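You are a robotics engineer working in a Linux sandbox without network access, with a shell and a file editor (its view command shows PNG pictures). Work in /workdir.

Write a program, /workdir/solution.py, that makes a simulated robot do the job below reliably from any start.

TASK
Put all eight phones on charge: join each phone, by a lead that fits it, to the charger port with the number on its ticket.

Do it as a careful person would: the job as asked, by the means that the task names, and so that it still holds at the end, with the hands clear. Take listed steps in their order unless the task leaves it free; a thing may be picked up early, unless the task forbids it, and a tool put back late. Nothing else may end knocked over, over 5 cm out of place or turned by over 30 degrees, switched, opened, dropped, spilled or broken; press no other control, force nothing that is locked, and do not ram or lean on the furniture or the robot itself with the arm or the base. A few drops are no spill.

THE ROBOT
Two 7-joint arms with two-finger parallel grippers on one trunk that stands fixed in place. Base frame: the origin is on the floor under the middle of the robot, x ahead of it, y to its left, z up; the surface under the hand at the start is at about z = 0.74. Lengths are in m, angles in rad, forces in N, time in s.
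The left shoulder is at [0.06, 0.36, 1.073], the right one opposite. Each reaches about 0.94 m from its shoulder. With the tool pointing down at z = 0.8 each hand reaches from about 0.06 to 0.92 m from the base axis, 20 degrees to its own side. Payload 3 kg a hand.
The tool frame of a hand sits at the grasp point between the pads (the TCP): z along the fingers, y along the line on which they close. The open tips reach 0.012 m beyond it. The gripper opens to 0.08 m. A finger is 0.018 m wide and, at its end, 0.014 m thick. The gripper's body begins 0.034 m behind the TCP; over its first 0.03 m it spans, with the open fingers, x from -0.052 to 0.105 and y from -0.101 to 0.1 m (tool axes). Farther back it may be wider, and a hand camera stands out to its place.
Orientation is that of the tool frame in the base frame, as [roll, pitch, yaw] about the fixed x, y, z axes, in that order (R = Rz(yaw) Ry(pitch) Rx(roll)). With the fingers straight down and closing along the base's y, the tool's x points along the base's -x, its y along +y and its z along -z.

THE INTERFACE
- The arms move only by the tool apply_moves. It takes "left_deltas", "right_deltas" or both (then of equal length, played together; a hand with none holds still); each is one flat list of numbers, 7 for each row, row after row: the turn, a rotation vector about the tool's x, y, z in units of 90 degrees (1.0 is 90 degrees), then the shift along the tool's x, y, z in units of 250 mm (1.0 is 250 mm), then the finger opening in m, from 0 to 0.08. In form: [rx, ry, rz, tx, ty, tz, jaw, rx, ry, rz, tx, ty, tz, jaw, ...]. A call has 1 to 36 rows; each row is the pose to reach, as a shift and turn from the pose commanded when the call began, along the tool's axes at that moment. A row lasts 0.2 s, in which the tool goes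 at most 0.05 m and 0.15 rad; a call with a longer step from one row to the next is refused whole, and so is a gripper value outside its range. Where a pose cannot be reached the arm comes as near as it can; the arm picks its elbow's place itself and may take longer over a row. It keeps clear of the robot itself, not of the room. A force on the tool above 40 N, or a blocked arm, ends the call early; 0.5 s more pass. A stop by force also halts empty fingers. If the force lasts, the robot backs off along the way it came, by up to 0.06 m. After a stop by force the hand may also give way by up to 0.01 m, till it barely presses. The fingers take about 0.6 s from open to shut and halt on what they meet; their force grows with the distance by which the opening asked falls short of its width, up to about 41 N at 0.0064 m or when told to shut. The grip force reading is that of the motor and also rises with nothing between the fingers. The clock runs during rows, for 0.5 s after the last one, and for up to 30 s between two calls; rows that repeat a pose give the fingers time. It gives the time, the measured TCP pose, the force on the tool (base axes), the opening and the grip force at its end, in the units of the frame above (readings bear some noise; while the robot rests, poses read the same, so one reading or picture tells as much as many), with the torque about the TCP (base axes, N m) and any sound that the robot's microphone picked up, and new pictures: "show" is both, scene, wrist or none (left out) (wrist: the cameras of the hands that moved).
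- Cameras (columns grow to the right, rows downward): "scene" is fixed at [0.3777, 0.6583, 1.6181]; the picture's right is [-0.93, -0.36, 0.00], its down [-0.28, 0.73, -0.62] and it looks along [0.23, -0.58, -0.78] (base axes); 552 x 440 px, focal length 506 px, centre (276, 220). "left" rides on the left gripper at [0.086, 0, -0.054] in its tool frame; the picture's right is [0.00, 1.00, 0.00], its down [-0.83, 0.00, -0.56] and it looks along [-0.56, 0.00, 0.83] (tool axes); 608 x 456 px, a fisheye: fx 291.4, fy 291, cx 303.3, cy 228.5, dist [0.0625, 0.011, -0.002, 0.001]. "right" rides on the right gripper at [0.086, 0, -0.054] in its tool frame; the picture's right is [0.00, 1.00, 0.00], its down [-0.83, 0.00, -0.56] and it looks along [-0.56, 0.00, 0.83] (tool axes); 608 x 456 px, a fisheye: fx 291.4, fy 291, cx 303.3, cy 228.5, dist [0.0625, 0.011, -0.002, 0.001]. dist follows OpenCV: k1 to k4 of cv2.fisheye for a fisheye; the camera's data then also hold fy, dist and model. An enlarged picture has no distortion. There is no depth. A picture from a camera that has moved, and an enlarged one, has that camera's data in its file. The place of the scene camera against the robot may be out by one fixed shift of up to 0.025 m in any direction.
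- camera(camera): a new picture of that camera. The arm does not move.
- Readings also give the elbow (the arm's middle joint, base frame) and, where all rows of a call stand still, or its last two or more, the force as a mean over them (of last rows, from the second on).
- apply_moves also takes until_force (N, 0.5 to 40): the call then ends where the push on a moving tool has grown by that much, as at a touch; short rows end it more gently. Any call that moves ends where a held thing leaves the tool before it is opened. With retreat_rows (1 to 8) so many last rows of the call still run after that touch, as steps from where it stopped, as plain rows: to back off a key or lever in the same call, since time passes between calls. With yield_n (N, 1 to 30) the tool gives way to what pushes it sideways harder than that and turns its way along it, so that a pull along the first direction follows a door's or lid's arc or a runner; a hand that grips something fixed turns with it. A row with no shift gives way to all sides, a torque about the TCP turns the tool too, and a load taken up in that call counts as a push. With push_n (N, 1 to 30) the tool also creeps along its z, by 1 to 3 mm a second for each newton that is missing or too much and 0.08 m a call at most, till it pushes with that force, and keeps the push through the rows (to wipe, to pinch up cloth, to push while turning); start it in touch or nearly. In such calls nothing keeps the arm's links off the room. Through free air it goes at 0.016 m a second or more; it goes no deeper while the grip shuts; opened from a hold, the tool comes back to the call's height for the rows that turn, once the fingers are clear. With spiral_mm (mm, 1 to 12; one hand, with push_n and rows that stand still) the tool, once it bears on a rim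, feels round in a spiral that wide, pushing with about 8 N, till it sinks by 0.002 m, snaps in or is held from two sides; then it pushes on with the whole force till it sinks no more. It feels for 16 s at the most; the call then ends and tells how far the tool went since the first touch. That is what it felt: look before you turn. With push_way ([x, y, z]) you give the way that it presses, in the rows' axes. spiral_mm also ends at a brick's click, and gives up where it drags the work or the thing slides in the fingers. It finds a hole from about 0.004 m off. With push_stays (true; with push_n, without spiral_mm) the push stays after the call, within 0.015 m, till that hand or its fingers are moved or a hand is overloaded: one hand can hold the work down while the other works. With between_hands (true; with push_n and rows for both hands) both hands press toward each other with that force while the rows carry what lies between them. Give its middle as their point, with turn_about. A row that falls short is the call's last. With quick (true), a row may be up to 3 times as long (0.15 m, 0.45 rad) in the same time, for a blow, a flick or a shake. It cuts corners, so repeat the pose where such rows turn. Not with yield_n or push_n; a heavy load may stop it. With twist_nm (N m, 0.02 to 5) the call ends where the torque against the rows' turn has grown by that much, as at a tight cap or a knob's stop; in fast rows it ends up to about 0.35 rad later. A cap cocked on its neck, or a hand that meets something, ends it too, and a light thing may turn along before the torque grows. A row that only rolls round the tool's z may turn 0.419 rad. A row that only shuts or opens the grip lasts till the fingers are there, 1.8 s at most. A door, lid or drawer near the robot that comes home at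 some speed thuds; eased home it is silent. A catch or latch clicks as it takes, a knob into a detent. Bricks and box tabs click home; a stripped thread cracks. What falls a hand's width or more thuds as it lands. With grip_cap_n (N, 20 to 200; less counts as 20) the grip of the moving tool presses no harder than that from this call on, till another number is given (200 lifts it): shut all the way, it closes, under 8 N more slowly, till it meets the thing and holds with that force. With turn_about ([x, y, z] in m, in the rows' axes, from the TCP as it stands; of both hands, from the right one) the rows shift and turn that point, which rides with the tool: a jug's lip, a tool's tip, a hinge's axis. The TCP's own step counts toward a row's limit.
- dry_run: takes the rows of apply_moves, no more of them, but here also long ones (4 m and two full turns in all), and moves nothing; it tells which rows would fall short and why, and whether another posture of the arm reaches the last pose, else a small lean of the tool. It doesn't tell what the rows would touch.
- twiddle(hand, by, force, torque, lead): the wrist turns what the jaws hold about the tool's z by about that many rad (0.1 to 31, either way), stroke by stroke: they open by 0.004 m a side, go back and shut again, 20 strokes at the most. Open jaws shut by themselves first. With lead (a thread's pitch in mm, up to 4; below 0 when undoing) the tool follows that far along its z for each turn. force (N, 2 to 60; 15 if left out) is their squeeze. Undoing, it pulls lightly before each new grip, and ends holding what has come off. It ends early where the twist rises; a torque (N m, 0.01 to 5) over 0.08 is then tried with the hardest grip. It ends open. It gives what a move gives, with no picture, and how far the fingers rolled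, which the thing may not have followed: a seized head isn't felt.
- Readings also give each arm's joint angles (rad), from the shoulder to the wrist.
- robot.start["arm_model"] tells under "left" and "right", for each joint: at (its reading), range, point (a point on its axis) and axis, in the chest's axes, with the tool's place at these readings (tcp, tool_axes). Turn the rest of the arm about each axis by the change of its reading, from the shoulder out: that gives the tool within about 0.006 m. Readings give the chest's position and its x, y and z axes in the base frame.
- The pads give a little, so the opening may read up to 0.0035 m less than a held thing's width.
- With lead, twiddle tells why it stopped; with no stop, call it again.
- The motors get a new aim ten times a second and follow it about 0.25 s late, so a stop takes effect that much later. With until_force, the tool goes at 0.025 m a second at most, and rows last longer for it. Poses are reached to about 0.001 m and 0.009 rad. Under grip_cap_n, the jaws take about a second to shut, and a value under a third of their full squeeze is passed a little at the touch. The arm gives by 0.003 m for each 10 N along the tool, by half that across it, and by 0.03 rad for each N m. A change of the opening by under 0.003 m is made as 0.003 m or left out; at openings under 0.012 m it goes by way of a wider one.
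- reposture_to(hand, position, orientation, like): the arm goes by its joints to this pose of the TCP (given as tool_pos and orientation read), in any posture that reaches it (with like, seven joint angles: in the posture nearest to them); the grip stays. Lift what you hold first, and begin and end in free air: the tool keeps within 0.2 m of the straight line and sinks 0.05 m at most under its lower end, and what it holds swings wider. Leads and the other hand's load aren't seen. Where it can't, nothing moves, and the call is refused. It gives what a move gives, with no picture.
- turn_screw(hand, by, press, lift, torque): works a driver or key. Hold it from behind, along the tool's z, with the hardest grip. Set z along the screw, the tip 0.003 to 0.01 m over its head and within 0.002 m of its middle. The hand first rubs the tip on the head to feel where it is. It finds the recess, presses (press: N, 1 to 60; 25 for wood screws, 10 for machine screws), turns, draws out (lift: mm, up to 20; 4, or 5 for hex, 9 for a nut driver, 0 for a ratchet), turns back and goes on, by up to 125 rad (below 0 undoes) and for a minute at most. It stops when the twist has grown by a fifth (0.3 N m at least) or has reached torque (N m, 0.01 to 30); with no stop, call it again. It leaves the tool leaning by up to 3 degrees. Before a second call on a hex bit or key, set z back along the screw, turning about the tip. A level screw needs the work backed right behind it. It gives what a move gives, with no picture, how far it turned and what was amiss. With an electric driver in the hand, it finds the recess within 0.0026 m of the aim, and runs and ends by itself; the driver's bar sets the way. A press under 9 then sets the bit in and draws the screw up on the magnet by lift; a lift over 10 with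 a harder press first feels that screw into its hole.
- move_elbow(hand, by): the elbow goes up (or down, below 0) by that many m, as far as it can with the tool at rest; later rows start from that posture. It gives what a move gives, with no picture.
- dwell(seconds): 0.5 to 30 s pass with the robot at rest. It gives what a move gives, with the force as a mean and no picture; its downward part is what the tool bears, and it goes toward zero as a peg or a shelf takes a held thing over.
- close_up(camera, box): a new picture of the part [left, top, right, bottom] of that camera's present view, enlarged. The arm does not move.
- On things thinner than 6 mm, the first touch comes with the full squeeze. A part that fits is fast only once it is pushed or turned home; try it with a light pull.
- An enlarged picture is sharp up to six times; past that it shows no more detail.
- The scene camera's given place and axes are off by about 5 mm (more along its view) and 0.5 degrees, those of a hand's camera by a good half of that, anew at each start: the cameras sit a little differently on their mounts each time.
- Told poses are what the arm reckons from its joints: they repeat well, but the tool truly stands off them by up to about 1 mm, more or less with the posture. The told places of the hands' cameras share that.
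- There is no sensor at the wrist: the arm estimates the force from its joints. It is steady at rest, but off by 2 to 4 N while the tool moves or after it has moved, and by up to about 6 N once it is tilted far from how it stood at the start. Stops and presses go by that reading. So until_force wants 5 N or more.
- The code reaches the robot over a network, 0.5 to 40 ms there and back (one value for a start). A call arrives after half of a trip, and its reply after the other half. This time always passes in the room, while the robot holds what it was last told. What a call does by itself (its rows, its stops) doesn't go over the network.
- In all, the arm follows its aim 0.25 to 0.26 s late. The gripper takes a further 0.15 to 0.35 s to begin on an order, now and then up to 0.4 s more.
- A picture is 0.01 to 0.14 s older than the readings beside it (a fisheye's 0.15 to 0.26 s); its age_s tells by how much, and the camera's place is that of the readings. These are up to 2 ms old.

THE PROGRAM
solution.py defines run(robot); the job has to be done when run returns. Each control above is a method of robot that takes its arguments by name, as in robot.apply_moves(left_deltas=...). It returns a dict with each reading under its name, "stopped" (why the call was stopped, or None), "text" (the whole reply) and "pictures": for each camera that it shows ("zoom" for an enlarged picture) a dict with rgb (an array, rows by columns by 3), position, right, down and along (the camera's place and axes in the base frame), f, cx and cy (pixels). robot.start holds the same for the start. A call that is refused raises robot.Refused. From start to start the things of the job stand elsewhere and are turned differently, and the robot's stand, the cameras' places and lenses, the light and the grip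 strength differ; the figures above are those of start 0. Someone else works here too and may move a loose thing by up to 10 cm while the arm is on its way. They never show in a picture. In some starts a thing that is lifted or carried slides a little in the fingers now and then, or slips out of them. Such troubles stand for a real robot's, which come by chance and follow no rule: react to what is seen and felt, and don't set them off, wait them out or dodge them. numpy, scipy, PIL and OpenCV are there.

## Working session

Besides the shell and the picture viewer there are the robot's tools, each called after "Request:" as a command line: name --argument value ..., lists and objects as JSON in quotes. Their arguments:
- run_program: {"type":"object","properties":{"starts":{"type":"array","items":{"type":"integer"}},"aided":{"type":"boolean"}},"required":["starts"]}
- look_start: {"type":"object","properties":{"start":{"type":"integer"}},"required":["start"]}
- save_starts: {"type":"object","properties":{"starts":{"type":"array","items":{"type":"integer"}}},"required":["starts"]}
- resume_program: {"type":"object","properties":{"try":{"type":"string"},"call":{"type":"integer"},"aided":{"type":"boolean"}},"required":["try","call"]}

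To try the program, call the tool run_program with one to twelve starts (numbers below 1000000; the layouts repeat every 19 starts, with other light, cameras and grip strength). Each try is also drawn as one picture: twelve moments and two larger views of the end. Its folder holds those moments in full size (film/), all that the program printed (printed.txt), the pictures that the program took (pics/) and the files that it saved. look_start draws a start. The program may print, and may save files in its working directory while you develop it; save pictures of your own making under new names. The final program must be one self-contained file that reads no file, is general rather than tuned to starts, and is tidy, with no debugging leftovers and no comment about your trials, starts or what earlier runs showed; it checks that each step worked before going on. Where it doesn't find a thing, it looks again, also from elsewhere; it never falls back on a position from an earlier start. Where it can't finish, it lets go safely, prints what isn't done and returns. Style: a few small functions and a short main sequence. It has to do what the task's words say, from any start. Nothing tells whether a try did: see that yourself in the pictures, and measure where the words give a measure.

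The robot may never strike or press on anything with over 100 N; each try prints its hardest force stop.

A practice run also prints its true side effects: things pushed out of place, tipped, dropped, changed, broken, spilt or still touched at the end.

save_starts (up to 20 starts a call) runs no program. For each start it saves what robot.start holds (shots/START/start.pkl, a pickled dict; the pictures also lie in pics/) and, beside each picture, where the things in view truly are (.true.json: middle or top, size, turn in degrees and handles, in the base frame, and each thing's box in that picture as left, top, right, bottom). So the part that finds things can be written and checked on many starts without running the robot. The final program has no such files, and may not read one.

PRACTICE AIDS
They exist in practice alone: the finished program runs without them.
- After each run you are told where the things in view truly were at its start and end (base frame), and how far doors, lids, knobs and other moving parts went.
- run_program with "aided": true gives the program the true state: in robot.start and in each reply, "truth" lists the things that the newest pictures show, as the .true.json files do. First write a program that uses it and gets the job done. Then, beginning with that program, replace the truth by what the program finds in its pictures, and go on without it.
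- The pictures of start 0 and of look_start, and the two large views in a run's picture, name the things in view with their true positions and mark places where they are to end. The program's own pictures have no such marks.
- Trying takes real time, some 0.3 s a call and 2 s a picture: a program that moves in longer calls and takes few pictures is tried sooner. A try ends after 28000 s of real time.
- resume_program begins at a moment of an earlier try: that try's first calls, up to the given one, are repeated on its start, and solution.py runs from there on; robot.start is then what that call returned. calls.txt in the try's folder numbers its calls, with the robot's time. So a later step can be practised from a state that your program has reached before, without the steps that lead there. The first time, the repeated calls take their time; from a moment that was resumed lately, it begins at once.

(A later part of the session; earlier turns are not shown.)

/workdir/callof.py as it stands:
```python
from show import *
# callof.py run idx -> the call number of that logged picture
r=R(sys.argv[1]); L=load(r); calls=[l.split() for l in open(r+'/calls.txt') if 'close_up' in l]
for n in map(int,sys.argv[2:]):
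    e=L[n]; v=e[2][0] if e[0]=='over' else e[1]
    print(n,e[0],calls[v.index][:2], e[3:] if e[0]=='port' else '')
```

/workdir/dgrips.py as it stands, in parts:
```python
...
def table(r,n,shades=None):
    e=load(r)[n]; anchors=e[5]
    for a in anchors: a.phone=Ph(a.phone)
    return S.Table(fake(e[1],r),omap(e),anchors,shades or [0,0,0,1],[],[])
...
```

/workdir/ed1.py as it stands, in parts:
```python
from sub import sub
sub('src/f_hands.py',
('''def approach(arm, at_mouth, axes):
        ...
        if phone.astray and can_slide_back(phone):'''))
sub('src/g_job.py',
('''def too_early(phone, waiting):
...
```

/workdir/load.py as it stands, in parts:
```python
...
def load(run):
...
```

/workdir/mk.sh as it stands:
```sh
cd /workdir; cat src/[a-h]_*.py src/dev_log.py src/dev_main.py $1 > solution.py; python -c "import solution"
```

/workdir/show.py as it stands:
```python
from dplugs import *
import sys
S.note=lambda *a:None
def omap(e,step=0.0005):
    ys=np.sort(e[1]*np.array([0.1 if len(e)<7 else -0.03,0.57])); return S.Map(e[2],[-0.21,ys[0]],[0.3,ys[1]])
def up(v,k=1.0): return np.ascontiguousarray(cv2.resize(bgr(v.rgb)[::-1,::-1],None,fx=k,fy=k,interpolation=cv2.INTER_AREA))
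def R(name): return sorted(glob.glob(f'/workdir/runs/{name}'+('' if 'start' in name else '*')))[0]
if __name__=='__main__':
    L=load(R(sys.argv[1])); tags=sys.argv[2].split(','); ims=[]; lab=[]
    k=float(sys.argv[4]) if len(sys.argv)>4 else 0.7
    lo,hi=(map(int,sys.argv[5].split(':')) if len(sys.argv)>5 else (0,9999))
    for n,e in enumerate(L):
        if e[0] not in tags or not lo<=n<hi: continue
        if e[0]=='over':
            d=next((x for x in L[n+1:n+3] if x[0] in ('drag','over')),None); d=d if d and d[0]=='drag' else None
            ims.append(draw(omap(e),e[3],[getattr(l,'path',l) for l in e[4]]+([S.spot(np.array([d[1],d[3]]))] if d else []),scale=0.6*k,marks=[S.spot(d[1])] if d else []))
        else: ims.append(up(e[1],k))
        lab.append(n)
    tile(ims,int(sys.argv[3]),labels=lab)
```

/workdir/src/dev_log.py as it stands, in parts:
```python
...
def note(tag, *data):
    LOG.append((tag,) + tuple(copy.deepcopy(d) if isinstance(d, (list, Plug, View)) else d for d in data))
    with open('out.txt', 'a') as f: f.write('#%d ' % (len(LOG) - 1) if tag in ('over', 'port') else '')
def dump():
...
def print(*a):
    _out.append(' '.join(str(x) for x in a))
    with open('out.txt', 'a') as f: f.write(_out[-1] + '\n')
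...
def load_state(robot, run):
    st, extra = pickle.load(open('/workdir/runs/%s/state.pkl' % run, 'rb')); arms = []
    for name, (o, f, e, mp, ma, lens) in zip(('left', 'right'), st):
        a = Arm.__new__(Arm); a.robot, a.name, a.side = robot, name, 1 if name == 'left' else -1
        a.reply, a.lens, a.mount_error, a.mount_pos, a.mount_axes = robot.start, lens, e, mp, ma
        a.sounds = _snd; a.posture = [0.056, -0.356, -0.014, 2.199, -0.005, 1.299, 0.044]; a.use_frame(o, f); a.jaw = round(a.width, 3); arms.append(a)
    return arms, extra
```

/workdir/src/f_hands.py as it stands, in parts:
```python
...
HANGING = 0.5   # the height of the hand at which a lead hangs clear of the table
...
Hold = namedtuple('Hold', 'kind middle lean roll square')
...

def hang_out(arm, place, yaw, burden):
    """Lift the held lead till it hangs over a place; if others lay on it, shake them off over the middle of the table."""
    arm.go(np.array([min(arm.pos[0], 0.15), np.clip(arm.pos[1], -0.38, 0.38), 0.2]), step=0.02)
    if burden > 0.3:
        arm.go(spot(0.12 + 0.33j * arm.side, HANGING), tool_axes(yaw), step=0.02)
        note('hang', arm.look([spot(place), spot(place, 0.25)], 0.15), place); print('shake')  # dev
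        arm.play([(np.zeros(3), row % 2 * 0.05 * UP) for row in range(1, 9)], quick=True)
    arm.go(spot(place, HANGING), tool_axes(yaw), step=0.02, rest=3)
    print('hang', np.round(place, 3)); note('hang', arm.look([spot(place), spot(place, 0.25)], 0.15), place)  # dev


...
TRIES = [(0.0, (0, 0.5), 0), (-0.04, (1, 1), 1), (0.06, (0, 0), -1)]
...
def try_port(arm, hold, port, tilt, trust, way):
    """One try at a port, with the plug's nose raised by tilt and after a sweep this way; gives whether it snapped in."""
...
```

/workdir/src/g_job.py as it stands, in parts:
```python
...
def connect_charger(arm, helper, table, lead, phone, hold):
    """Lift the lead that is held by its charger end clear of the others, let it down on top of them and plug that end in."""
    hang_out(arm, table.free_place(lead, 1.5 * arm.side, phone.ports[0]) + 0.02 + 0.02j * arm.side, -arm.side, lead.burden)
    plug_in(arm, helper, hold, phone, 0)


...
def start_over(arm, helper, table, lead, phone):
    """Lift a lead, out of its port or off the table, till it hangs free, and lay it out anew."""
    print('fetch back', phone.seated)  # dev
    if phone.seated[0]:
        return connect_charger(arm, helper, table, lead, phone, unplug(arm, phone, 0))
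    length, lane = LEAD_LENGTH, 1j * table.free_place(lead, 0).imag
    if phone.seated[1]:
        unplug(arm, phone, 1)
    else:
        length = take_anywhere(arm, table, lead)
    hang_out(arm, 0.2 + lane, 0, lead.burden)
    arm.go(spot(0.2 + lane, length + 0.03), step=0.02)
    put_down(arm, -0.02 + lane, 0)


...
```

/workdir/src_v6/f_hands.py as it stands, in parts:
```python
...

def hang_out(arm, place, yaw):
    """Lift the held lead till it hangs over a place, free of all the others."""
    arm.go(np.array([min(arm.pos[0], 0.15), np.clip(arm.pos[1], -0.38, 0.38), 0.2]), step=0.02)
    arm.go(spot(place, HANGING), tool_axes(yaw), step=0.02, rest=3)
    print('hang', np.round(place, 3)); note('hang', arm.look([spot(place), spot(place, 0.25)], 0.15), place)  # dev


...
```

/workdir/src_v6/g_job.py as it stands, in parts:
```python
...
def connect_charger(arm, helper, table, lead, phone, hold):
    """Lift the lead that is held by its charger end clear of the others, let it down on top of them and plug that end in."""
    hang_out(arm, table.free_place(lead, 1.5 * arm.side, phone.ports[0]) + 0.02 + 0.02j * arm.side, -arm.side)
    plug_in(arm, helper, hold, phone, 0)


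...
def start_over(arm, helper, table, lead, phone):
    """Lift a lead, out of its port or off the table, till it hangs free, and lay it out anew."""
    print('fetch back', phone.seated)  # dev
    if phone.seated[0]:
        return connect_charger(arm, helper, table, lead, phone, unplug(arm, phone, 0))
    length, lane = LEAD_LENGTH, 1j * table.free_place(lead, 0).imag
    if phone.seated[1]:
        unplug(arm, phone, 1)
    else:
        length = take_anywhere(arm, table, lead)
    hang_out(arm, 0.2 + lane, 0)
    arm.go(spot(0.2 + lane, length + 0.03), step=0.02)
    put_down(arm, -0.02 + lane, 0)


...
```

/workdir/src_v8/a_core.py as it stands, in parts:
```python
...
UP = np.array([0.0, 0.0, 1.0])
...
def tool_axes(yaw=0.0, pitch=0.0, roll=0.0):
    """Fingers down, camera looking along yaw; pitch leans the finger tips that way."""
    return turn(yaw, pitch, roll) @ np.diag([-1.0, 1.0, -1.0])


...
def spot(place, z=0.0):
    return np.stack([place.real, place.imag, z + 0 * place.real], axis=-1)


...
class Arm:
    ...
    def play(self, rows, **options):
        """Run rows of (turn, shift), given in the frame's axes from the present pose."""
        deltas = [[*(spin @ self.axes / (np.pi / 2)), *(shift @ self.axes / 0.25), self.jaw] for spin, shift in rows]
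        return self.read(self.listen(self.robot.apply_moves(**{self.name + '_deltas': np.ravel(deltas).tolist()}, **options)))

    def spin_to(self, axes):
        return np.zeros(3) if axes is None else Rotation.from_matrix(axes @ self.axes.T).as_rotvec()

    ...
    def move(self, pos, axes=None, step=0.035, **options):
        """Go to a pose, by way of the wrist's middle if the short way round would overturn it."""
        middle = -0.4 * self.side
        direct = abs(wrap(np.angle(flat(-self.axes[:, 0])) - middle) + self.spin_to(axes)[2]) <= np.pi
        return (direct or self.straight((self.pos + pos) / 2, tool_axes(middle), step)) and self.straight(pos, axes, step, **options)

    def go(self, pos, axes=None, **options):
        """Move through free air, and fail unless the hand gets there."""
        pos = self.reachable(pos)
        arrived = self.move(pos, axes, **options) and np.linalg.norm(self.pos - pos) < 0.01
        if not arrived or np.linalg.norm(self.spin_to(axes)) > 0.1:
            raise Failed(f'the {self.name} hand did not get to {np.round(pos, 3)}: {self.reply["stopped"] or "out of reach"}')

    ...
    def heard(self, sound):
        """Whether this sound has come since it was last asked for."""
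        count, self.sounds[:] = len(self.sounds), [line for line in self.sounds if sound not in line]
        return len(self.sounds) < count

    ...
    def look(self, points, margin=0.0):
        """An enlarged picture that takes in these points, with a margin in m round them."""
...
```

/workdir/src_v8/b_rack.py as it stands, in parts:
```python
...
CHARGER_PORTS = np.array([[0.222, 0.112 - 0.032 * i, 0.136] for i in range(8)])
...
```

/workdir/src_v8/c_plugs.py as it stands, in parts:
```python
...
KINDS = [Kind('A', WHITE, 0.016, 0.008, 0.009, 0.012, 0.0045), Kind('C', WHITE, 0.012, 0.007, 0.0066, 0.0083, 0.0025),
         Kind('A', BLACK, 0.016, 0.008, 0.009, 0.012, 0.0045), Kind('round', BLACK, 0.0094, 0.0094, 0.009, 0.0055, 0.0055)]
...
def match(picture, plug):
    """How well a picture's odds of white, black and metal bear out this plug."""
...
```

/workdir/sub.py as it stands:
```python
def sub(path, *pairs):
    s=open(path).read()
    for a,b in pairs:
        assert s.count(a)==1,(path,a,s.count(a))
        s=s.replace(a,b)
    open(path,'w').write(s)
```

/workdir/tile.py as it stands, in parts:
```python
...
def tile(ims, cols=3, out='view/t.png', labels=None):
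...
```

View /workdir/view/t.png

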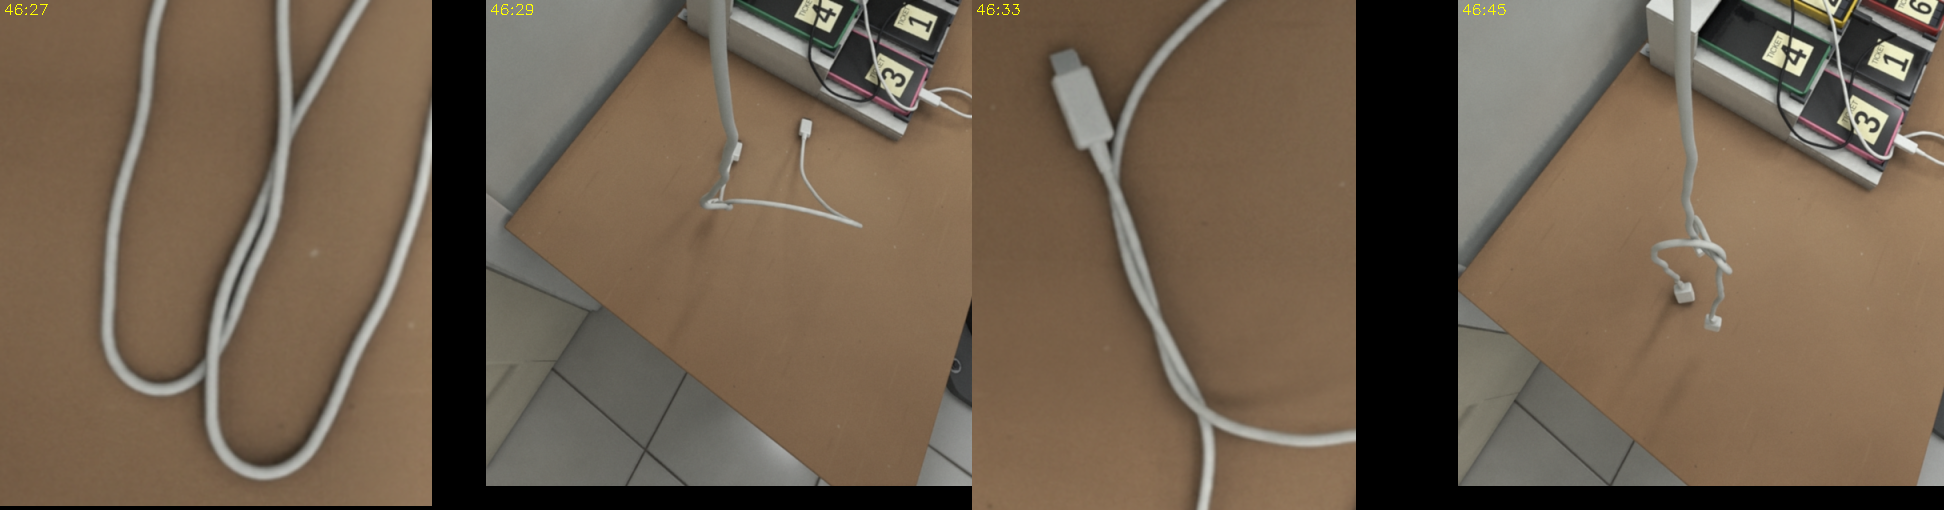

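```bash
cd /workdir; python callof.py 082_start46 29; python callof.py 082_start46 44; python callof.py 082_start51 34; cat src/x_exp41.py | head -30; cat zl.py; cat > src/x_exp50.py <<'E'

def run(robot):
    try:
        (arm, helper), _ = load_state(robot, '082_start46')
        arm.jaw = 0
        place = 0.12 + 0.33j
        def see(): note('hang', arm.look([spot(place), spot(place, 0.25)], 0.2), place)
        arm.go(spot(place, 0.5), tool_axes(-1), step=0.02, rest=3); see()
        for amp in (0.05, 0.1, 0.1, 0.14, 0.14):
            r = arm.play([(np.zeros(3), row % 2 * amp * UP) for row in range(1, 9)], quick=True)
            print(amp, r['stopped'], arm.pos, arm.width, r['time'])
            arm.go(spot(place, 0.5), tool_axes(-1), step=0.02, rest=8); see()
    finally: dump()
E
sh mk.sh src/x_exp50.py
```

```text
29 hang ['185', '292.6'] 
44 hang ['254', '392.1'] 
34 hang ['210', '343.3'] 

def phones_of(robot, run):
    arms, tickets = load_state(robot, run); tickets = [Ticket(*t) for t in tickets]
    return arms, {t.number: Phone(t, n, s + PORT_HEIGHTS[n] * UP) for t, s in zip(tickets, SLOTS) for n in ['round' if t.number in (2, 6) else 'C']}
def state(robot):
    r = robot.camera(camera='scene')
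    return np.array([[*t['centre'], t['yaw'] / 1e3, t['tilt'] / 1e3] for t in r['truth'] if 'centre' in t and t['centre'][1] > 0.05 and 'usb c' in t['name']])
def creep(arm, way, until):
    out = []
    for i in range(25):
        if until(): break
        arm.play([(np.zeros(3), np.array([way * 0.0005, 0, 0]))]); out.append('%.2f/%.1f' % (1e3 * arm.pos[0], arm.force[0]))
    print(way, ' '.join(out))
def soft(arm):
    w = arm.width
    for d in (-0.001, 0.002, 0.005): arm.grip(w + d)
    arm.move(arm.pos + 0.045 * UP, step=0.02)
def run(robot):
    arms, phones = phones_of(robot, RUN_); arm = arms[0]; arm.jaw = 0.0
    try:
        w = arm.width; soft(arm)
        for n in (3, 4):
            grip_seated(arm, phones[n], 1); f0 = arm.force[0]; x0 = arm.pos[0]; print(x0, f0)
            creep(arm, -1, lambda: arm.pos[0] < x0 - 0.00025)
            soft(arm); s = state(robot); print(n, s.tolist())
        grip_seated(arm, phones[1], 0)
        for i in range(40):
            arm.grip(w + 0.004)
            t = state(robot)
            if t.shape != s.shape or np.abs(t - s).max() > 0.0011:
from show import *
# zl.py RUN count cols [size] -> the last zooms of a run
zs=sorted(glob.glob(R(sys.argv[1])+'/pics/*_zoom.png'), key=lambda f: int(os.path.basename(f).split('_')[0]))[-int(sys.argv[2]):]
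s=int(sys.argv[4]) if len(sys.argv)>4 else 330
ims=[cv2.imread(z)[::-1,::-1] for z in zs]
tile([cv2.resize(i,(s,int(s*i.shape[0]/i.shape[1])),interpolation=cv2.INTER_AREA) for i in ims],int(sys.argv[3]),labels=list(range(len(ims))))
```

Request:
resume_program --try "082_start46" --call 185

```text
start 46: the program ran to its end; ended at 325 s after 17 calls; force stops 0; side effects: cs lead3 a is still touched; picture: runs/083_start46/film.png
truly, at the start (base frame, m): short white lead middle [0.499, 0.297, 0.742]; white usb a plug middle [0.662, 0.287, 0.744], turned -98.0 degrees; white usb c plug middle [0.583, 0.268, 0.743], turned -96.0 degrees; short white lead middle [0.453, -0.312, 0.742]; white usb a plug middle [0.61, -0.327, 0.744], turned -99.0 degrees; white usb c plug middle [0.542, -0.346, 0.743], turned -101.0 degrees; short black lead middle [0.528, 0.465, 0.739]; black usb a plug middle [0.677, 0.407, 0.744], turned -116.0 degrees; black round plug middle [0.605, 0.407, 0.745], turned -116.0 degrees; short white lead middle [0.501, -0.388, 0.742]; white usb a plug middle [0.66, -0.375, 0.744], turned -90.0 degrees; white usb c plug middle [0.593, -0.407, 0.743], turned -90.0 degrees; short white lead middle [0.428, 0.401, 0.742]; white usb a plug middle [0.579, 0.349, 0.744], turned -114.0 degrees; white usb c plug middle [0.505, 0.347, 0.743], turned -114.0 degrees; short black lead middle [0.511, -0.261, 0.742]
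truly, at the end (base frame, m): short white lead middle [0.571, 0.345, 1.028]; white usb a plug middle [0.598, 0.297, 1.232], turned -147.0 degrees; white usb c plug middle [0.562, 0.342, 0.795], turned 49.0 degrees; short white lead middle [0.453, -0.312, 0.742]; white usb a plug middle [0.61, -0.327, 0.744], turned -99.0 degrees; white usb c plug middle [0.542, -0.346, 0.743], turned -101.0 degrees; short black lead middle [0.568, 0.099, 0.81]; black usb a plug middle [0.685, 0.056, 0.876], turned -92.0 degrees; black round plug middle [0.563, 0.02, 0.821], turned -90.0 degrees; short white lead middle [0.501, -0.388, 0.742]; white usb a plug middle [0.66, -0.375, 0.744], turned -90.0 degrees; white usb c plug middle [0.593, -0.407, 0.743], turned -90.0 degrees; short white lead middle [0.516, 0.083, 0.796]; white usb a plug middle [0.685, 0.023, 0.876], turned -90.0 degrees; white usb c plug middle [0.462, 0.107, 0.769], turned -90.0 degrees; short black lead middle [0.511, -0.261, 0.742]
```

Request:
resume_program --try "082_start46" --call 254

```text
start 46: the program ran to its end; ended at 424 s after 17 calls; force stops 0; side effects: cs lead7 a is still touched; picture: runs/084_start46/film.png
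truly, at the start (base frame, m): short white lead middle [0.499, 0.297, 0.742]; white usb a plug middle [0.662, 0.287, 0.744], turned -98.0 degrees; white usb c plug middle [0.583, 0.268, 0.743], turned -96.0 degrees; short white lead middle [0.453, -0.312, 0.742]; white usb a plug middle [0.61, -0.327, 0.744], turned -99.0 degrees; white usb c plug middle [0.542, -0.346, 0.743], turned -101.0 degrees; short black lead middle [0.528, 0.465, 0.739]; black usb a plug middle [0.677, 0.407, 0.744], turned -116.0 degrees; black round plug middle [0.605, 0.407, 0.745], turned -116.0 degrees; short white lead middle [0.501, -0.388, 0.742]; white usb a plug middle [0.66, -0.375, 0.744], turned -90.0 degrees; white usb c plug middle [0.593, -0.407, 0.743], turned -90.0 degrees; short white lead middle [0.428, 0.401, 0.742]; white usb a plug middle [0.579, 0.349, 0.744], turned -114.0 degrees; white usb c plug middle [0.505, 0.347, 0.743], turned -114.0 degrees; short black lead middle [0.511, -0.261, 0.742]
truly, at the end (base frame, m): short white lead middle [0.575, 0.344, 0.925]; white usb a plug middle [0.582, 0.349, 0.759], turned -137.0 degrees; white usb c plug middle [0.555, 0.35, 0.846], turned -160.0 degrees; short white lead middle [0.453, -0.312, 0.742]; white usb a plug middle [0.61, -0.327, 0.744], turned -99.0 degrees; white usb c plug middle [0.542, -0.346, 0.743], turned -101.0 degrees; short black lead middle [0.568, 0.098, 0.809]; black usb a plug middle [0.685, 0.055, 0.875], turned -90.0 degrees; black round plug middle [0.563, 0.02, 0.821], turned -90.0 degrees; short white lead middle [0.501, -0.388, 0.742]; white usb a plug middle [0.66, -0.375, 0.744], turned -90.0 degrees; white usb c plug middle [0.593, -0.407, 0.743], turned -90.0 degrees; short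 white lead middle [0.516, 0.083, 0.796]; white usb a plug middle [0.685, 0.023, 0.876], turned -90.0 degrees; white usb c plug middle [0.462, 0.107, 0.769], turned -90.0 degrees; short black lead middle [0.511, -0.261, 0.742]
```

```bash
cd /workdir; cat runs/083_start46/out.txt runs/084_start46/out.txt; python - <<'E'
from show import *
ims=[];lab=[]
for r in ('083','084'):
    zs=sorted(glob.glob(R(r)+'/pics/*_zoom.png'), key=lambda f: int(os.path.basename(f).split('_')[0]))[-6:]
    for i,z in enumerate(zs): ims.append(cv2.resize(cv2.imread(z)[::-1,::-1],(300,300),interpolation=cv2.INTER_AREA)); lab.append(f'{r}:{i}')
tile(ims,6,labels=lab)
E
```

```text
0.05 None [0.1186 0.3304 0.5017] 0.0152 296.7
0.1 None [0.1205 0.3303 0.5009] 0.0152 301.8
0.1 None [0.1201 0.3298 0.5004] 0.0152 306.9
0.14 None [0.1206 0.3291 0.4962] 0.0152 314.7
0.14 None [0.1194 0.3307 0.501 ] 0.0152 322.7
0.05 None [0.1207 0.33   0.4999] 0.0152 395.8
0.1 None [0.1189 0.3296 0.5033] 0.0152 400.9
0.1 None [0.1203 0.3303 0.4976] 0.0152 406.2
0.14 None [0.1204 0.33   0.4981] 0.0152 414.1
0.14 None [0.12   0.3303 0.5016] 0.0152 422.1
```

View /workdir/view/t.png

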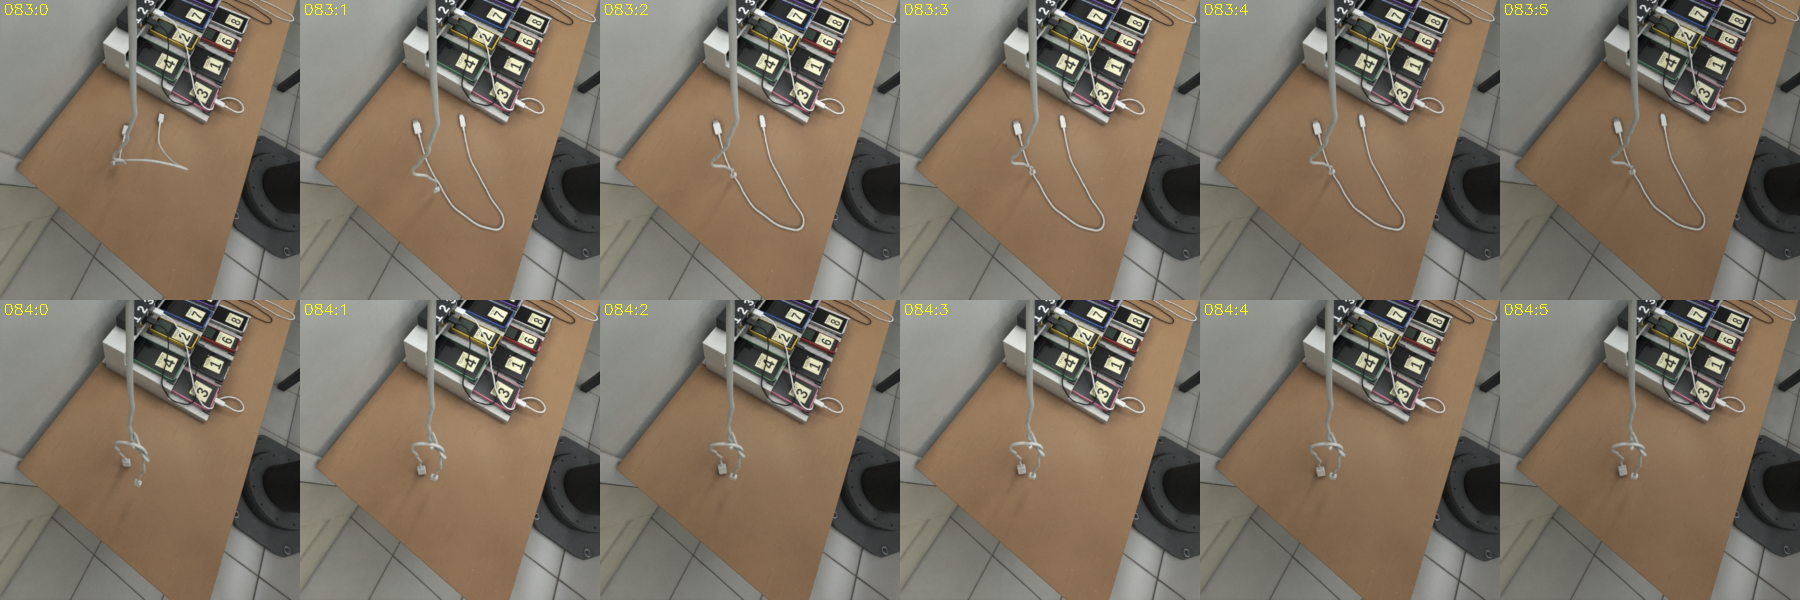

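```bash
cd /workdir; cat > dp33.py <<'E'
import sys,re,glob
ok24={};rows=[]
for d in sorted(sum((glob.glob(f'/workdir/runs/{r}_*') for r in sys.argv[1:]),[])):
    cur=None
    for l in open(d+'/out.txt'):
        m=re.match(r'(#\d+) port .* (\S+)$',l.strip())
        if m:
            try: w=float(m[2])
            except ValueError: w=0
            cur=dict(d=d[-11:],n=m[1],k='A' if w>0.0135 else 'C' if 0.0100<w<0.0116 else 'r',p=[],snap=False); rows.append(cur)
        elif l.startswith('push') and cur: cur['p'].append(float(re.findall(r'\[([^\]]*)\]',l)[0].split()[0])); cur['snap']|='snap' in l
for k in 'ACr':
    print(k,'snap at 33:',[r['p'] for r in rows if r['k']==k and len(r['p'])==3 and r['snap']])
    print(k,'none at 33:',[r['p'] for r in rows if r['k']==k and len(r['p'])==3 and not r['snap']])
E
python dp33.py 044 053 068 082
cat > ed2.py <<'E'
from sub import sub
sub('src/f_hands.py',
('''def hang_out(arm, place, yaw, burden):
    """Lift the held lead till it hangs over a place; if others lay on it, shake them off over the middle of the table."""
    arm.go(np.array([min(arm.pos[0], 0.15), np.clip(arm.pos[1], -0.38, 0.38), 0.2]), step=0.02)
    if burden > 0.3:
        arm.go(spot(0.12 + 0.33j * arm.side, HANGING), tool_axes(yaw), step=0.02)
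        note('hang', arm.look([spot(place), spot(place, 0.25)], 0.15), place); print('shake')  # dev
        arm.play([(np.zeros(3), row % 2 * 0.05 * UP) for row in range(1, 9)], quick=True)
''','''def hang_out(arm, place, yaw):
    """Lift the held lead, shake off what has caught on it or on its plug's sleeve, and let it hang over a place."""
    arm.go(np.array([min(arm.pos[0], 0.15), np.clip(arm.pos[1], -0.38, 0.38), 0.2]), step=0.02)
    arm.move(spot(0.12 + 0.33j * arm.side, HANGING), tool_axes(yaw, 0.8), step=0.02)
    arm.play([(np.zeros(3), row % 2 * 0.06 * UP) for row in range(1, 9)], quick=True)
'''))
sub('src/g_job.py',
(''', -arm.side, lead.burden)''',''', -arm.side)'''),
('''hang_out(arm, 0.2 + lane, 0, lead.burden)''','''hang_out(arm, 0.2 + lane, 0)'''))
E
python ed2.py; cat > src/x_exp51.py <<'E'

def run(robot):
    try:
        (arm, helper), _ = load_state(robot, '082_start51')
        arm.jaw = 0
        place = 0.12 + 0.33j
        def see(): note('hang', arm.look([spot(place), spot(place, 0.25)], 0.2), place)
        see()
        for _ in range(2):
            print(arm.move(spot(0.12 + 0.33j * arm.side, HANGING), tool_axes(-1, 0.8), step=0.02), arm.pos, arm.spin_to(tool_axes(-1, 0.8)), arm.reply['left_joint angles']); see()
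            arm.play([(np.zeros(3), row % 2 * 0.06 * UP) for row in range(1, 9)], quick=True); see()
            arm.go(spot(0.14 + 0.4j, HANGING), tool_axes(-1), step=0.02, rest=3); see(); print(arm.reply['left_joint angles'])
    finally: dump()
E
sh mk.sh src/x_exp51.py
```

```text
A snap at 33: [[2.7, 4.6, 9.9], [3.3, 4.4, 11.9], [2.5, 4.9, 9.8], [0.4, 3.7, 9.4], [1.3, 4.3, 9.2], [1.1, 5.7, 11.7], [0.6, 5.5, 9.2], [1.8, 4.8, 9.3], [-1.2, 2.0, 4.7], [4.1, 7.0, 10.3]]
A none at 33: [[0.9, 4.4, 8.8], [5.5, 5.9, 8.4], [0.7, 2.7, 9.0], [6.6, 7.1, 9.6], [2.0, 4.1, 8.2], [0.1, 2.3, 10.7], [6.8, 6.9, 7.1], [6.7, 6.7, 8.4], [8.6, 9.1, 10.4], [2.5, 2.5, 6.4], [6.1, 6.2, 6.6], [6.8, 6.8, 7.1], [6.8, 6.8, 7.5], [7.3, 7.5, 9.4], [10.2, 10.4, 10.4], [0.8, 4.5, 8.7], [4.6, 4.3, 8.6], [8.4, 8.6, 8.6], [9.1, 9.1, 9.3], [7.2, 11.6, 13.6], [2.4, 4.0, 5.7], [2.1, 4.1, 7.6], [1.5, 4.9, 10.9], [3.9, 4.1, 9.9], [12.3, 12.4, 14.7], [-0.9, 2.9, 7.2], [2.4, 4.3, 10.0], [5.1, 5.2, 9.8], [10.6, 10.8, 12.6]]
C snap at 33: [[-0.4, 3.9, 6.1], [2.2, 5.9, 7.6]]
C none at 33: [[5.2, 5.3, 5.9], [2.7, 3.0, 3.6], [4.5, 6.3, 6.6], [5.5, 6.8, 13.4], [3.2, 8.4, 8.6], [-2.2, 6.3, 11.3], [0.1, 3.8, 6.3]]
r snap at 33: [[1.9, 3.8, 11.0]]
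r none at 33: [[3.1, 9.1, 17.2], [1.4, 10.1, 16.5], [5.4, 8.2, 8.3]]
```

Request:
resume_program --try "082_start51" --call 210

```text
start 51: the program ran to its end; ended at 357 s after 13 calls; force stops 0; side effects: cs lead4 a is still touched; cs lead4 is still touched; picture: runs/085_start51/film.png
truly, at the start (base frame, m): short white lead middle [0.668, 0.354, 0.745]; white usb a plug middle [0.825, 0.338, 0.744], turned -99.0 degrees; white usb c plug middle [0.754, 0.317, 0.743], turned -99.0 degrees; short white lead middle [0.577, -0.3, 0.743]; white usb a plug middle [0.73, -0.32, 0.744], turned -99.0 degrees; white usb c plug middle [0.672, -0.326, 0.743], turned -101.0 degrees; short black lead middle [0.541, 0.35, 0.742]; black usb a plug middle [0.699, 0.367, 0.744], turned -89.0 degrees; black round plug middle [0.635, 0.334, 0.745], turned -89.0 degrees; short white lead middle [0.606, -0.359, 0.742]; white usb a plug middle [0.765, -0.354, 0.744], turned -93.0 degrees; white usb c plug middle [0.698, -0.383, 0.743], turned -93.0 degrees; short white lead middle [0.606, 0.343, 0.745]; white usb a plug middle [0.763, 0.364, 0.744], turned -91.0 degrees; white usb c plug middle [0.696, 0.333, 0.743], turned -91.0 degrees; short black lead middle [0.602, -0.259, 0.743]
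truly, at the end (base frame, m): short white lead middle [0.695, 0.25, 0.745]; white usb a plug middle [0.663, 0.344, 0.75], turned -64.0 degrees; white usb c plug middle [0.761, 0.339, 0.743], turned 158.0 degrees; short white lead middle [0.577, -0.3, 0.743]; white usb a plug middle [0.73, -0.32, 0.744], turned -99.0 degrees; white usb c plug middle [0.672, -0.326, 0.743], turned -101.0 degrees; short black lead middle [0.542, 0.348, 0.742]; black usb a plug middle [0.699, 0.368, 0.744], turned -88.0 degrees; black round plug middle [0.638, 0.336, 0.745], turned -87.0 degrees; short white lead middle [0.606, -0.359, 0.742]; white usb a plug middle [0.765, -0.354, 0.744], turned -93.0 degrees; white usb c plug middle [0.698, -0.383, 0.743], turned -93.0 degrees; short white lead middle [0.691, 0.405, 1.18]; white usb a plug middle [0.722, 0.367, 1.229], turned -147.0 degrees; white usb c plug middle [0.694, 0.399, 1.041], turned 82.0 degrees; short black lead middle [0.602, -0.259, 0.743]
```

```bash
cd /workdir; cat runs/085_start51/out.txt; python zl.py 085 7 7 260
```

```text
True [0.1205 0.3309 0.4992] [-0.0037  0.0039 -0.0042] [-1.037, 0.021, 0.977, 1.812, 0.798, 1.025, -1.393]
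[-0.576, 0.464, 0.812, 1.129, -0.335, 1.672, -0.85]
True [0.1199 0.3298 0.5011] [-0.0012  0.0038  0.0043] [-1.065, 0.021, 1.005, 1.806, 0.798, 1.033, -1.395]
[-0.541, 0.457, 0.757, 1.122, -0.312, 1.67, -0.873]
```

View /workdir/view/t.png

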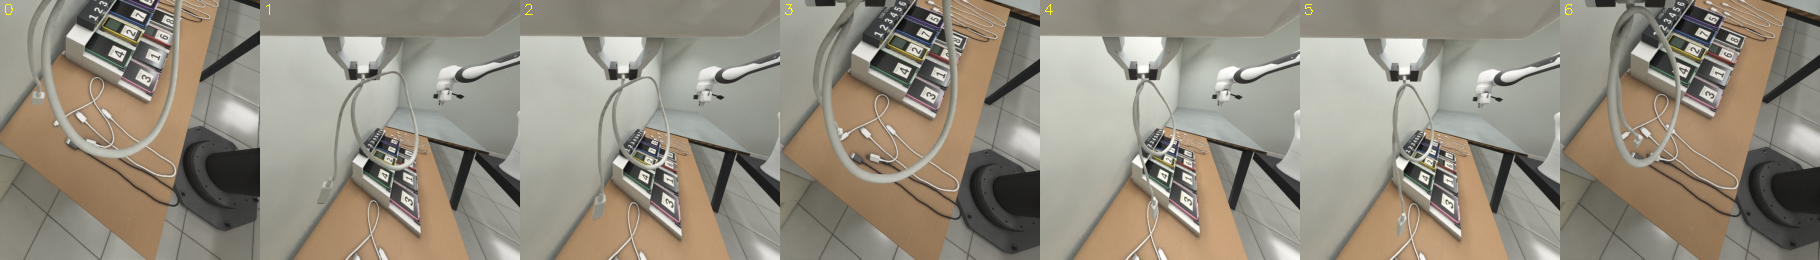

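```bash
cd /workdir; python callof.py 082_start51 21; python callof.py 082_start51 35; cat > src/x_exp51.py <<'E'

def run(robot):
    try:
        (arm, helper), _ = load_state(robot, '082_start51')
        arm.jaw = 0
        place = 0.12 + 0.33j
        def see(): note('hang', arm.look([spot(place), spot(place, 0.25)], 0.2), place)
        for _ in range(2):
            ax = tool_axes(0, 1.55)
            print(arm.move(spot(0.14 + 0.33j * arm.side, HANGING), ax, step=0.02), arm.pos, arm.spin_to(ax), arm.reply['left_joint angles']); see()
            arm.play([(np.zeros(3), row % 2 * 0.06 * UP) for row in range(1, 9)], quick=True); see()
            arm.go(spot(0.14 + 0.4j, HANGING), tool_axes(-1), step=0.02, rest=3); see(); print(arm.reply['left_joint angles'])
    finally: dump()
E
sh mk.sh src/x_exp51.py
```

```text
21 port ['136', '216.5'] (array([0.1847, 0.0481, 0.1425]), array([[-0.9906, -0.0005,  0.1366],
       [-0.0007,  1.    , -0.0015],
       [-0.1366, -0.0016, -0.9906]]), array([-0.007 , -0.    ,  0.0084]), None)
35 port ['214', '350.2'] (array([0.1838, 0.0479, 0.1433]), array([[-0.9943,  0.0039,  0.1068],
       [ 0.0043,  1.    ,  0.0031],
       [-0.1068,  0.0036, -0.9943]]), array([-0.0077, -0.    ,  0.0084]), None)
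```

Request:
resume_program --try "082_start51" --call 210

```text
start 51: the program ran to its end; ended at 364 s after 12 calls; force stops 0; side effects: cs lead4 a is still touched; picture: runs/086_start51/film.png
truly, at the start (base frame, m): short white lead middle [0.668, 0.354, 0.745]; white usb a plug middle [0.825, 0.338, 0.744], turned -99.0 degrees; white usb c plug middle [0.754, 0.317, 0.743], turned -99.0 degrees; short white lead middle [0.577, -0.3, 0.743]; white usb a plug middle [0.73, -0.32, 0.744], turned -99.0 degrees; white usb c plug middle [0.672, -0.326, 0.743], turned -101.0 degrees; short black lead middle [0.541, 0.35, 0.742]; black usb a plug middle [0.699, 0.367, 0.744], turned -89.0 degrees; black round plug middle [0.635, 0.334, 0.745], turned -89.0 degrees; short white lead middle [0.606, -0.359, 0.742]; white usb a plug middle [0.765, -0.354, 0.744], turned -93.0 degrees; white usb c plug middle [0.698, -0.383, 0.743], turned -93.0 degrees; short white lead middle [0.606, 0.343, 0.745]; white usb a plug middle [0.763, 0.364, 0.744], turned -91.0 degrees; white usb c plug middle [0.696, 0.333, 0.743], turned -91.0 degrees; short black lead middle [0.602, -0.259, 0.743]
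truly, at the end (base frame, m): short white lead middle [0.695, 0.25, 0.745]; white usb a plug middle [0.663, 0.344, 0.75], turned -64.0 degrees; white usb c plug middle [0.761, 0.339, 0.743], turned 158.0 degrees; short white lead middle [0.577, -0.3, 0.743]; white usb a plug middle [0.73, -0.32, 0.744], turned -99.0 degrees; white usb c plug middle [0.672, -0.326, 0.743], turned -101.0 degrees; short black lead middle [0.542, 0.348, 0.742]; black usb a plug middle [0.699, 0.368, 0.744], turned -88.0 degrees; black round plug middle [0.638, 0.336, 0.745], turned -87.0 degrees; short white lead middle [0.606, -0.359, 0.742]; white usb a plug middle [0.765, -0.354, 0.744], turned -93.0 degrees; white usb c plug middle [0.698, -0.383, 0.743], turned -93.0 degrees; short white lead middle [0.699, 0.407, 1.042]; white usb a plug middle [0.722, 0.367, 1.23], turned -147.0 degrees; white usb c plug middle [0.689, 0.386, 0.811], turned -19.0 degrees; short black lead middle [0.602, -0.259, 0.743]
```

```bash
cd /workdir; cat runs/086_start51/out.txt; python - <<'E'
from show import *
zs=sorted(glob.glob(R('086')+'/pics/*_zoom.png'), key=lambda f: int(os.path.basename(f).split('_')[0]))[-6:]
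ims=[cv2.resize(cv2.imread(z)[::-1,::-1],(260,260),interpolation=cv2.INTER_AREA) for z in zs]; lab=list(range(6))
L=load(R('082_start51'))
for n in (21,22,23,24,35,36): ims.append(cv2.resize(up(L[n][1],1),(260,260),interpolation=cv2.INTER_AREA)); lab.append('%d %s'%(n,L[n][0]))
tile(ims,6,labels=lab)
E
```

```text
True [0.1398 0.3297 0.4995] [-0.0071  0.0013 -0.0022] [-1.363, 1.246, 1.834, 2.157, -2.676, 0.845, 1.508]
[-0.803, 0.874, 1.593, 1.07, -0.946, 1.901, -0.62]
True [0.1404 0.3306 0.5003] [ 0.0039 -0.0017  0.0066] [-1.391, 1.136, 1.817, 2.138, -2.655, 0.782, 1.609]
[-0.803, 0.826, 1.524, 1.075, -0.878, 1.868, -0.637]
```

View /workdir/view/t.png

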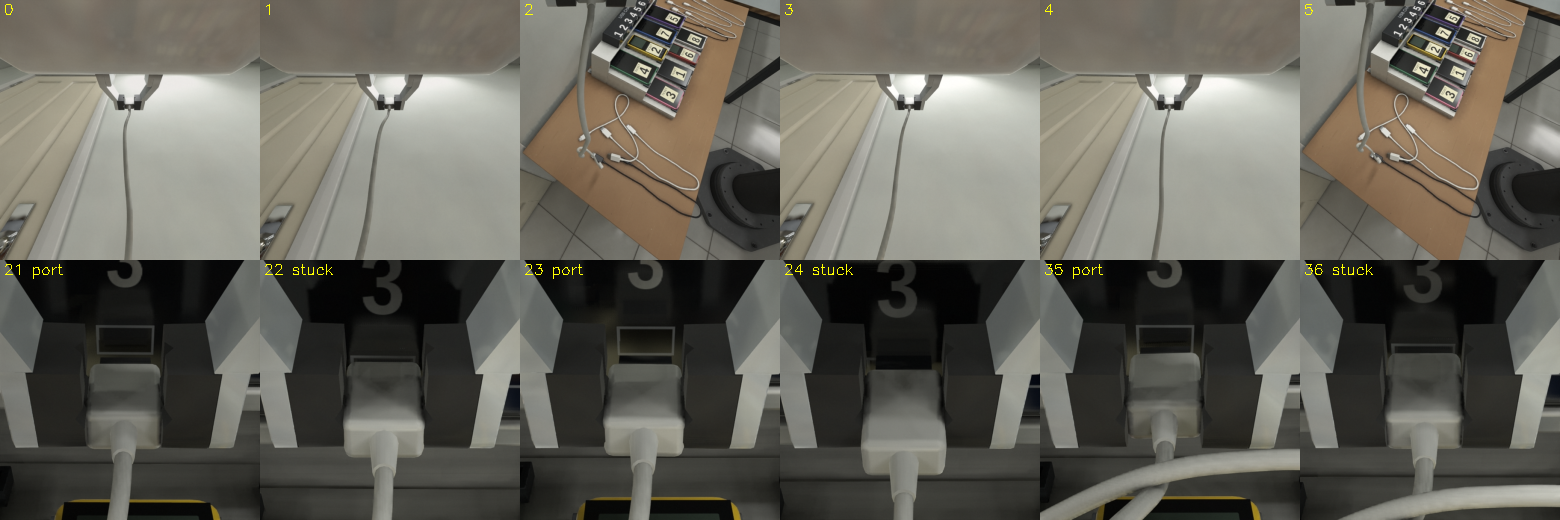

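```bash
cd /workdir; cat > src/x_exp52.py <<'E'

VARIANT = 'wiggle'
def push_home(arm, kind, at_mouth, axes, swept):
    arm.go(at_mouth - [0.003, 0, 0], axes, step=0.003)
    arm.heard('snap')
    goal = at_mouth + [kind.tip + 0.009, 0, 0]
    def say(what): print(what, arm.reply['stopped'] is not None, (1e3 * (arm.pos - at_mouth)).round(1), arm.force.round(1), np.round(arm.reply['left_torque'], 2), arm.spin_to(axes).round(3), arm.sounds); note('stuck', arm.look(arm.pos + arm.axes @ [-0.006, 0, 0.008], 0.026))
    say('before')
    for force in (9, 16):
        arm.move(goal, axes, until_force=force, step=0.001); say(force)
        if arm.heard('snap'): return True
        goal[1:] = arm.pos[1:]
    for way in ([0, 0, 1], [0, 0, -1], [0, 1, 0], [0, -1, 0]):
        ahead = np.array([0.006 if way == [0, 0, 1] else 0, 0, 0])
        arm.move(np.array([arm.pos[0] + 0.007, *goal[1:] + 0.002 * np.array(way[1:])]), axes, rest=2); say(way)
        if arm.heard('snap'): return True
    return False
def run(robot):
    try:
        (arm, helper), _ = load_state(robot, '082_start51')
        arm.jaw = 0
        hold = Hold(KINDS[0], np.array([-0.0077, 0, 0.0084]), 0.107, 0.0, False)
        print(try_port(arm, hold, CHARGER_PORTS[2], *TRIES[0]))
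    finally: dump()
E
sh mk.sh src/x_exp52.py; grep -A4 -E "^#(21|23|35|37|43|106) port" runs/082_start51/out.txt | grep -E "port|push"; grep -B3 "^#21 port" runs/082_start51/out.txt | head -0; grep -E "^close|^down|^width" runs/082_start51/out.txt | cut -c1-150 | sed -n 3,9p
```

```text
#21 port lift -2.4 aside -0.3 score 0.69 0.0153
push 9 True [ 1.5 -0.1  0.4] []
push 24 True [4.9 0.  0.1] []
push 33 False [10.9 -0.1 -0.7] []
#23 port lift -3.0 aside -0.4 score 0.74 0.0153
push 9 True [ 3.9 -0.3 -0. ] []
push 24 True [ 4.1 -0.8 -0.2] []
push 33 False [ 9.9 -1.1 -3.1] []
#25 port lift -0.4 aside -0.9 score 0.88 0.0153
#35 port lift -0.4 aside -0.5 score 0.41 0.0153
push 9 True [-0.9  0.3  0.2] []
push 24 True [ 2.9 -0.2 -1.1] []
push 33 True [ 7.2  0.4 -1.3] []
#37 port lift -1.4 aside -0.5 score 0.43 0.0153
push 9 True [ 4.4  0.3 -1. ] []
push 24 True [10.7  0.  -0.8] ['heard: snap']
#43 port lift -0.2 aside -0.2 score 0.77 0.0153
push 9 True [ 2.3  0.1 -0.2] ['heard: pop']
push 24 True [ 8.8 -0.  -0.3] ['heard: pop', 'heard: snap']
#106 port lift 0.4 aside -0.2 score 0.53 0.0153
push 9 True [ 2.4 -0.1 -1.2] ['heard: pop']
push 24 True [ 4.3 -0.1 -0.9] ['heard: pop']
push 33 False [10.  -0.1 -1.3] ['heard: pop']
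#108 port lift -2.6 aside -0.3 score 0.74 0.0153
close A 0 at [0.2484 0.3635 0.0066] d [-0.1 -0.2  2.6] hd -0.15 yaw -0.15 roll 0.06 pitch -0.02 low 1.5 score 0.72 [0.72, 0.72, 0.71, 0.72, 0.71, 0.72
down [ 0.1  0.3 -0.5] False depth 4.1
width 15.3 of 16.4
close A 0 at [0.1873 0.3638 0.008 ] d [3.7 0.4 0. ] hd 1.10 yaw 1.20 roll 0.54 pitch -0.10 low -5.8 score 0.41 [0.41, 0.24, 0.41, 0.41, 0.39, 0.41, 0.
close A 0 at [0.0635 0.3975 0.0088] d [-0.   0.   4.8] hd -2.12 yaw -2.12 roll -0.07 pitch 0.08 low 3.0 score 0.94 [0.94, 0.91, 0.94, 0.94, 0.89, 0.94
down [ 0.3  0.5 -0.4] False depth 4.1
width 15.3 of 16.5
```

Request:
resume_program --try "082_start51" --call 210

```text
start 51: the program ran to its end; ended at 357 s after 14 calls; force stops 0; side effects: cs lead4 a is still touched; picture: runs/087_start51/film.png
truly, at the start (base frame, m): short white lead middle [0.668, 0.354, 0.745]; white usb a plug middle [0.825, 0.338, 0.744], turned -99.0 degrees; white usb c plug middle [0.754, 0.317, 0.743], turned -99.0 degrees; short white lead middle [0.577, -0.3, 0.743]; white usb a plug middle [0.73, -0.32, 0.744], turned -99.0 degrees; white usb c plug middle [0.672, -0.326, 0.743], turned -101.0 degrees; short black lead middle [0.541, 0.35, 0.742]; black usb a plug middle [0.699, 0.367, 0.744], turned -89.0 degrees; black round plug middle [0.635, 0.334, 0.745], turned -89.0 degrees; short white lead middle [0.606, -0.359, 0.742]; white usb a plug middle [0.765, -0.354, 0.744], turned -93.0 degrees; white usb c plug middle [0.698, -0.383, 0.743], turned -93.0 degrees; short white lead middle [0.606, 0.343, 0.745]; white usb a plug middle [0.763, 0.364, 0.744], turned -91.0 degrees; white usb c plug middle [0.696, 0.333, 0.743], turned -91.0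 degrees; short black lead middle [0.602, -0.259, 0.743]
truly, at the end (base frame, m): short white lead middle [0.695, 0.25, 0.745]; white usb a plug middle [0.663, 0.344, 0.75], turned -64.0 degrees; white usb c plug middle [0.761, 0.339, 0.743], turned 158.0 degrees; short white lead middle [0.577, -0.3, 0.743]; white usb a plug middle [0.73, -0.32, 0.744], turned -99.0 degrees; white usb c plug middle [0.672, -0.326, 0.743], turned -101.0 degrees; short black lead middle [0.542, 0.348, 0.742]; black usb a plug middle [0.699, 0.368, 0.744], turned -88.0 degrees; black round plug middle [0.638, 0.336, 0.745], turned -87.0 degrees; short white lead middle [0.606, -0.359, 0.742]; white usb a plug middle [0.765, -0.354, 0.744], turned -93.0 degrees; white usb c plug middle [0.698, -0.383, 0.743], turned -93.0 degrees; short white lead middle [0.728, 0.018, 0.851]; white usb a plug middle [0.784, 0.023, 0.875], turned -90.0 degrees; white usb c plug middle [0.731, 0.145, 0.831], turned 37.0 degrees; short black lead middle [0.602, -0.259, 0.743]
```

```bash
cd /workdir; cat runs/087_start51/out.txt
```

```text
#0 port lift -1.0 aside -0.5 score 0.62 0.0153
before False [-3.5  0.2 -0.2] [-0.6  1.3  1.5] [ 0.03  0.13 -0.28] [-0.    -0.002 -0.006] []
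9 True [-0.8  0.2 -0.1] [ 0.6  1.7 -0.7] [ 0.05  0.14 -0.2 ] [-0.    -0.002 -0.006] []
16 True [-0.3  0.1 -0. ] [-0.2 -0.  -0.2] [ 0.16  0.13 -0.16] [-0.004 -0.007 -0.008] []
[0, 0, 1] False [ 1.9 -0.1 -0.3] [-16.5   6.5   1.2] [ 0.1   0.19 -0.05] [-0.002 -0.004  0.003] []
[0, 0, -1] False [ 7.8  0.1 -0.8] [-20.4   6.6   3.2] [0.06 0.06 0.  ] [0.002 0.003 0.001] ['heard: snap']
True
```

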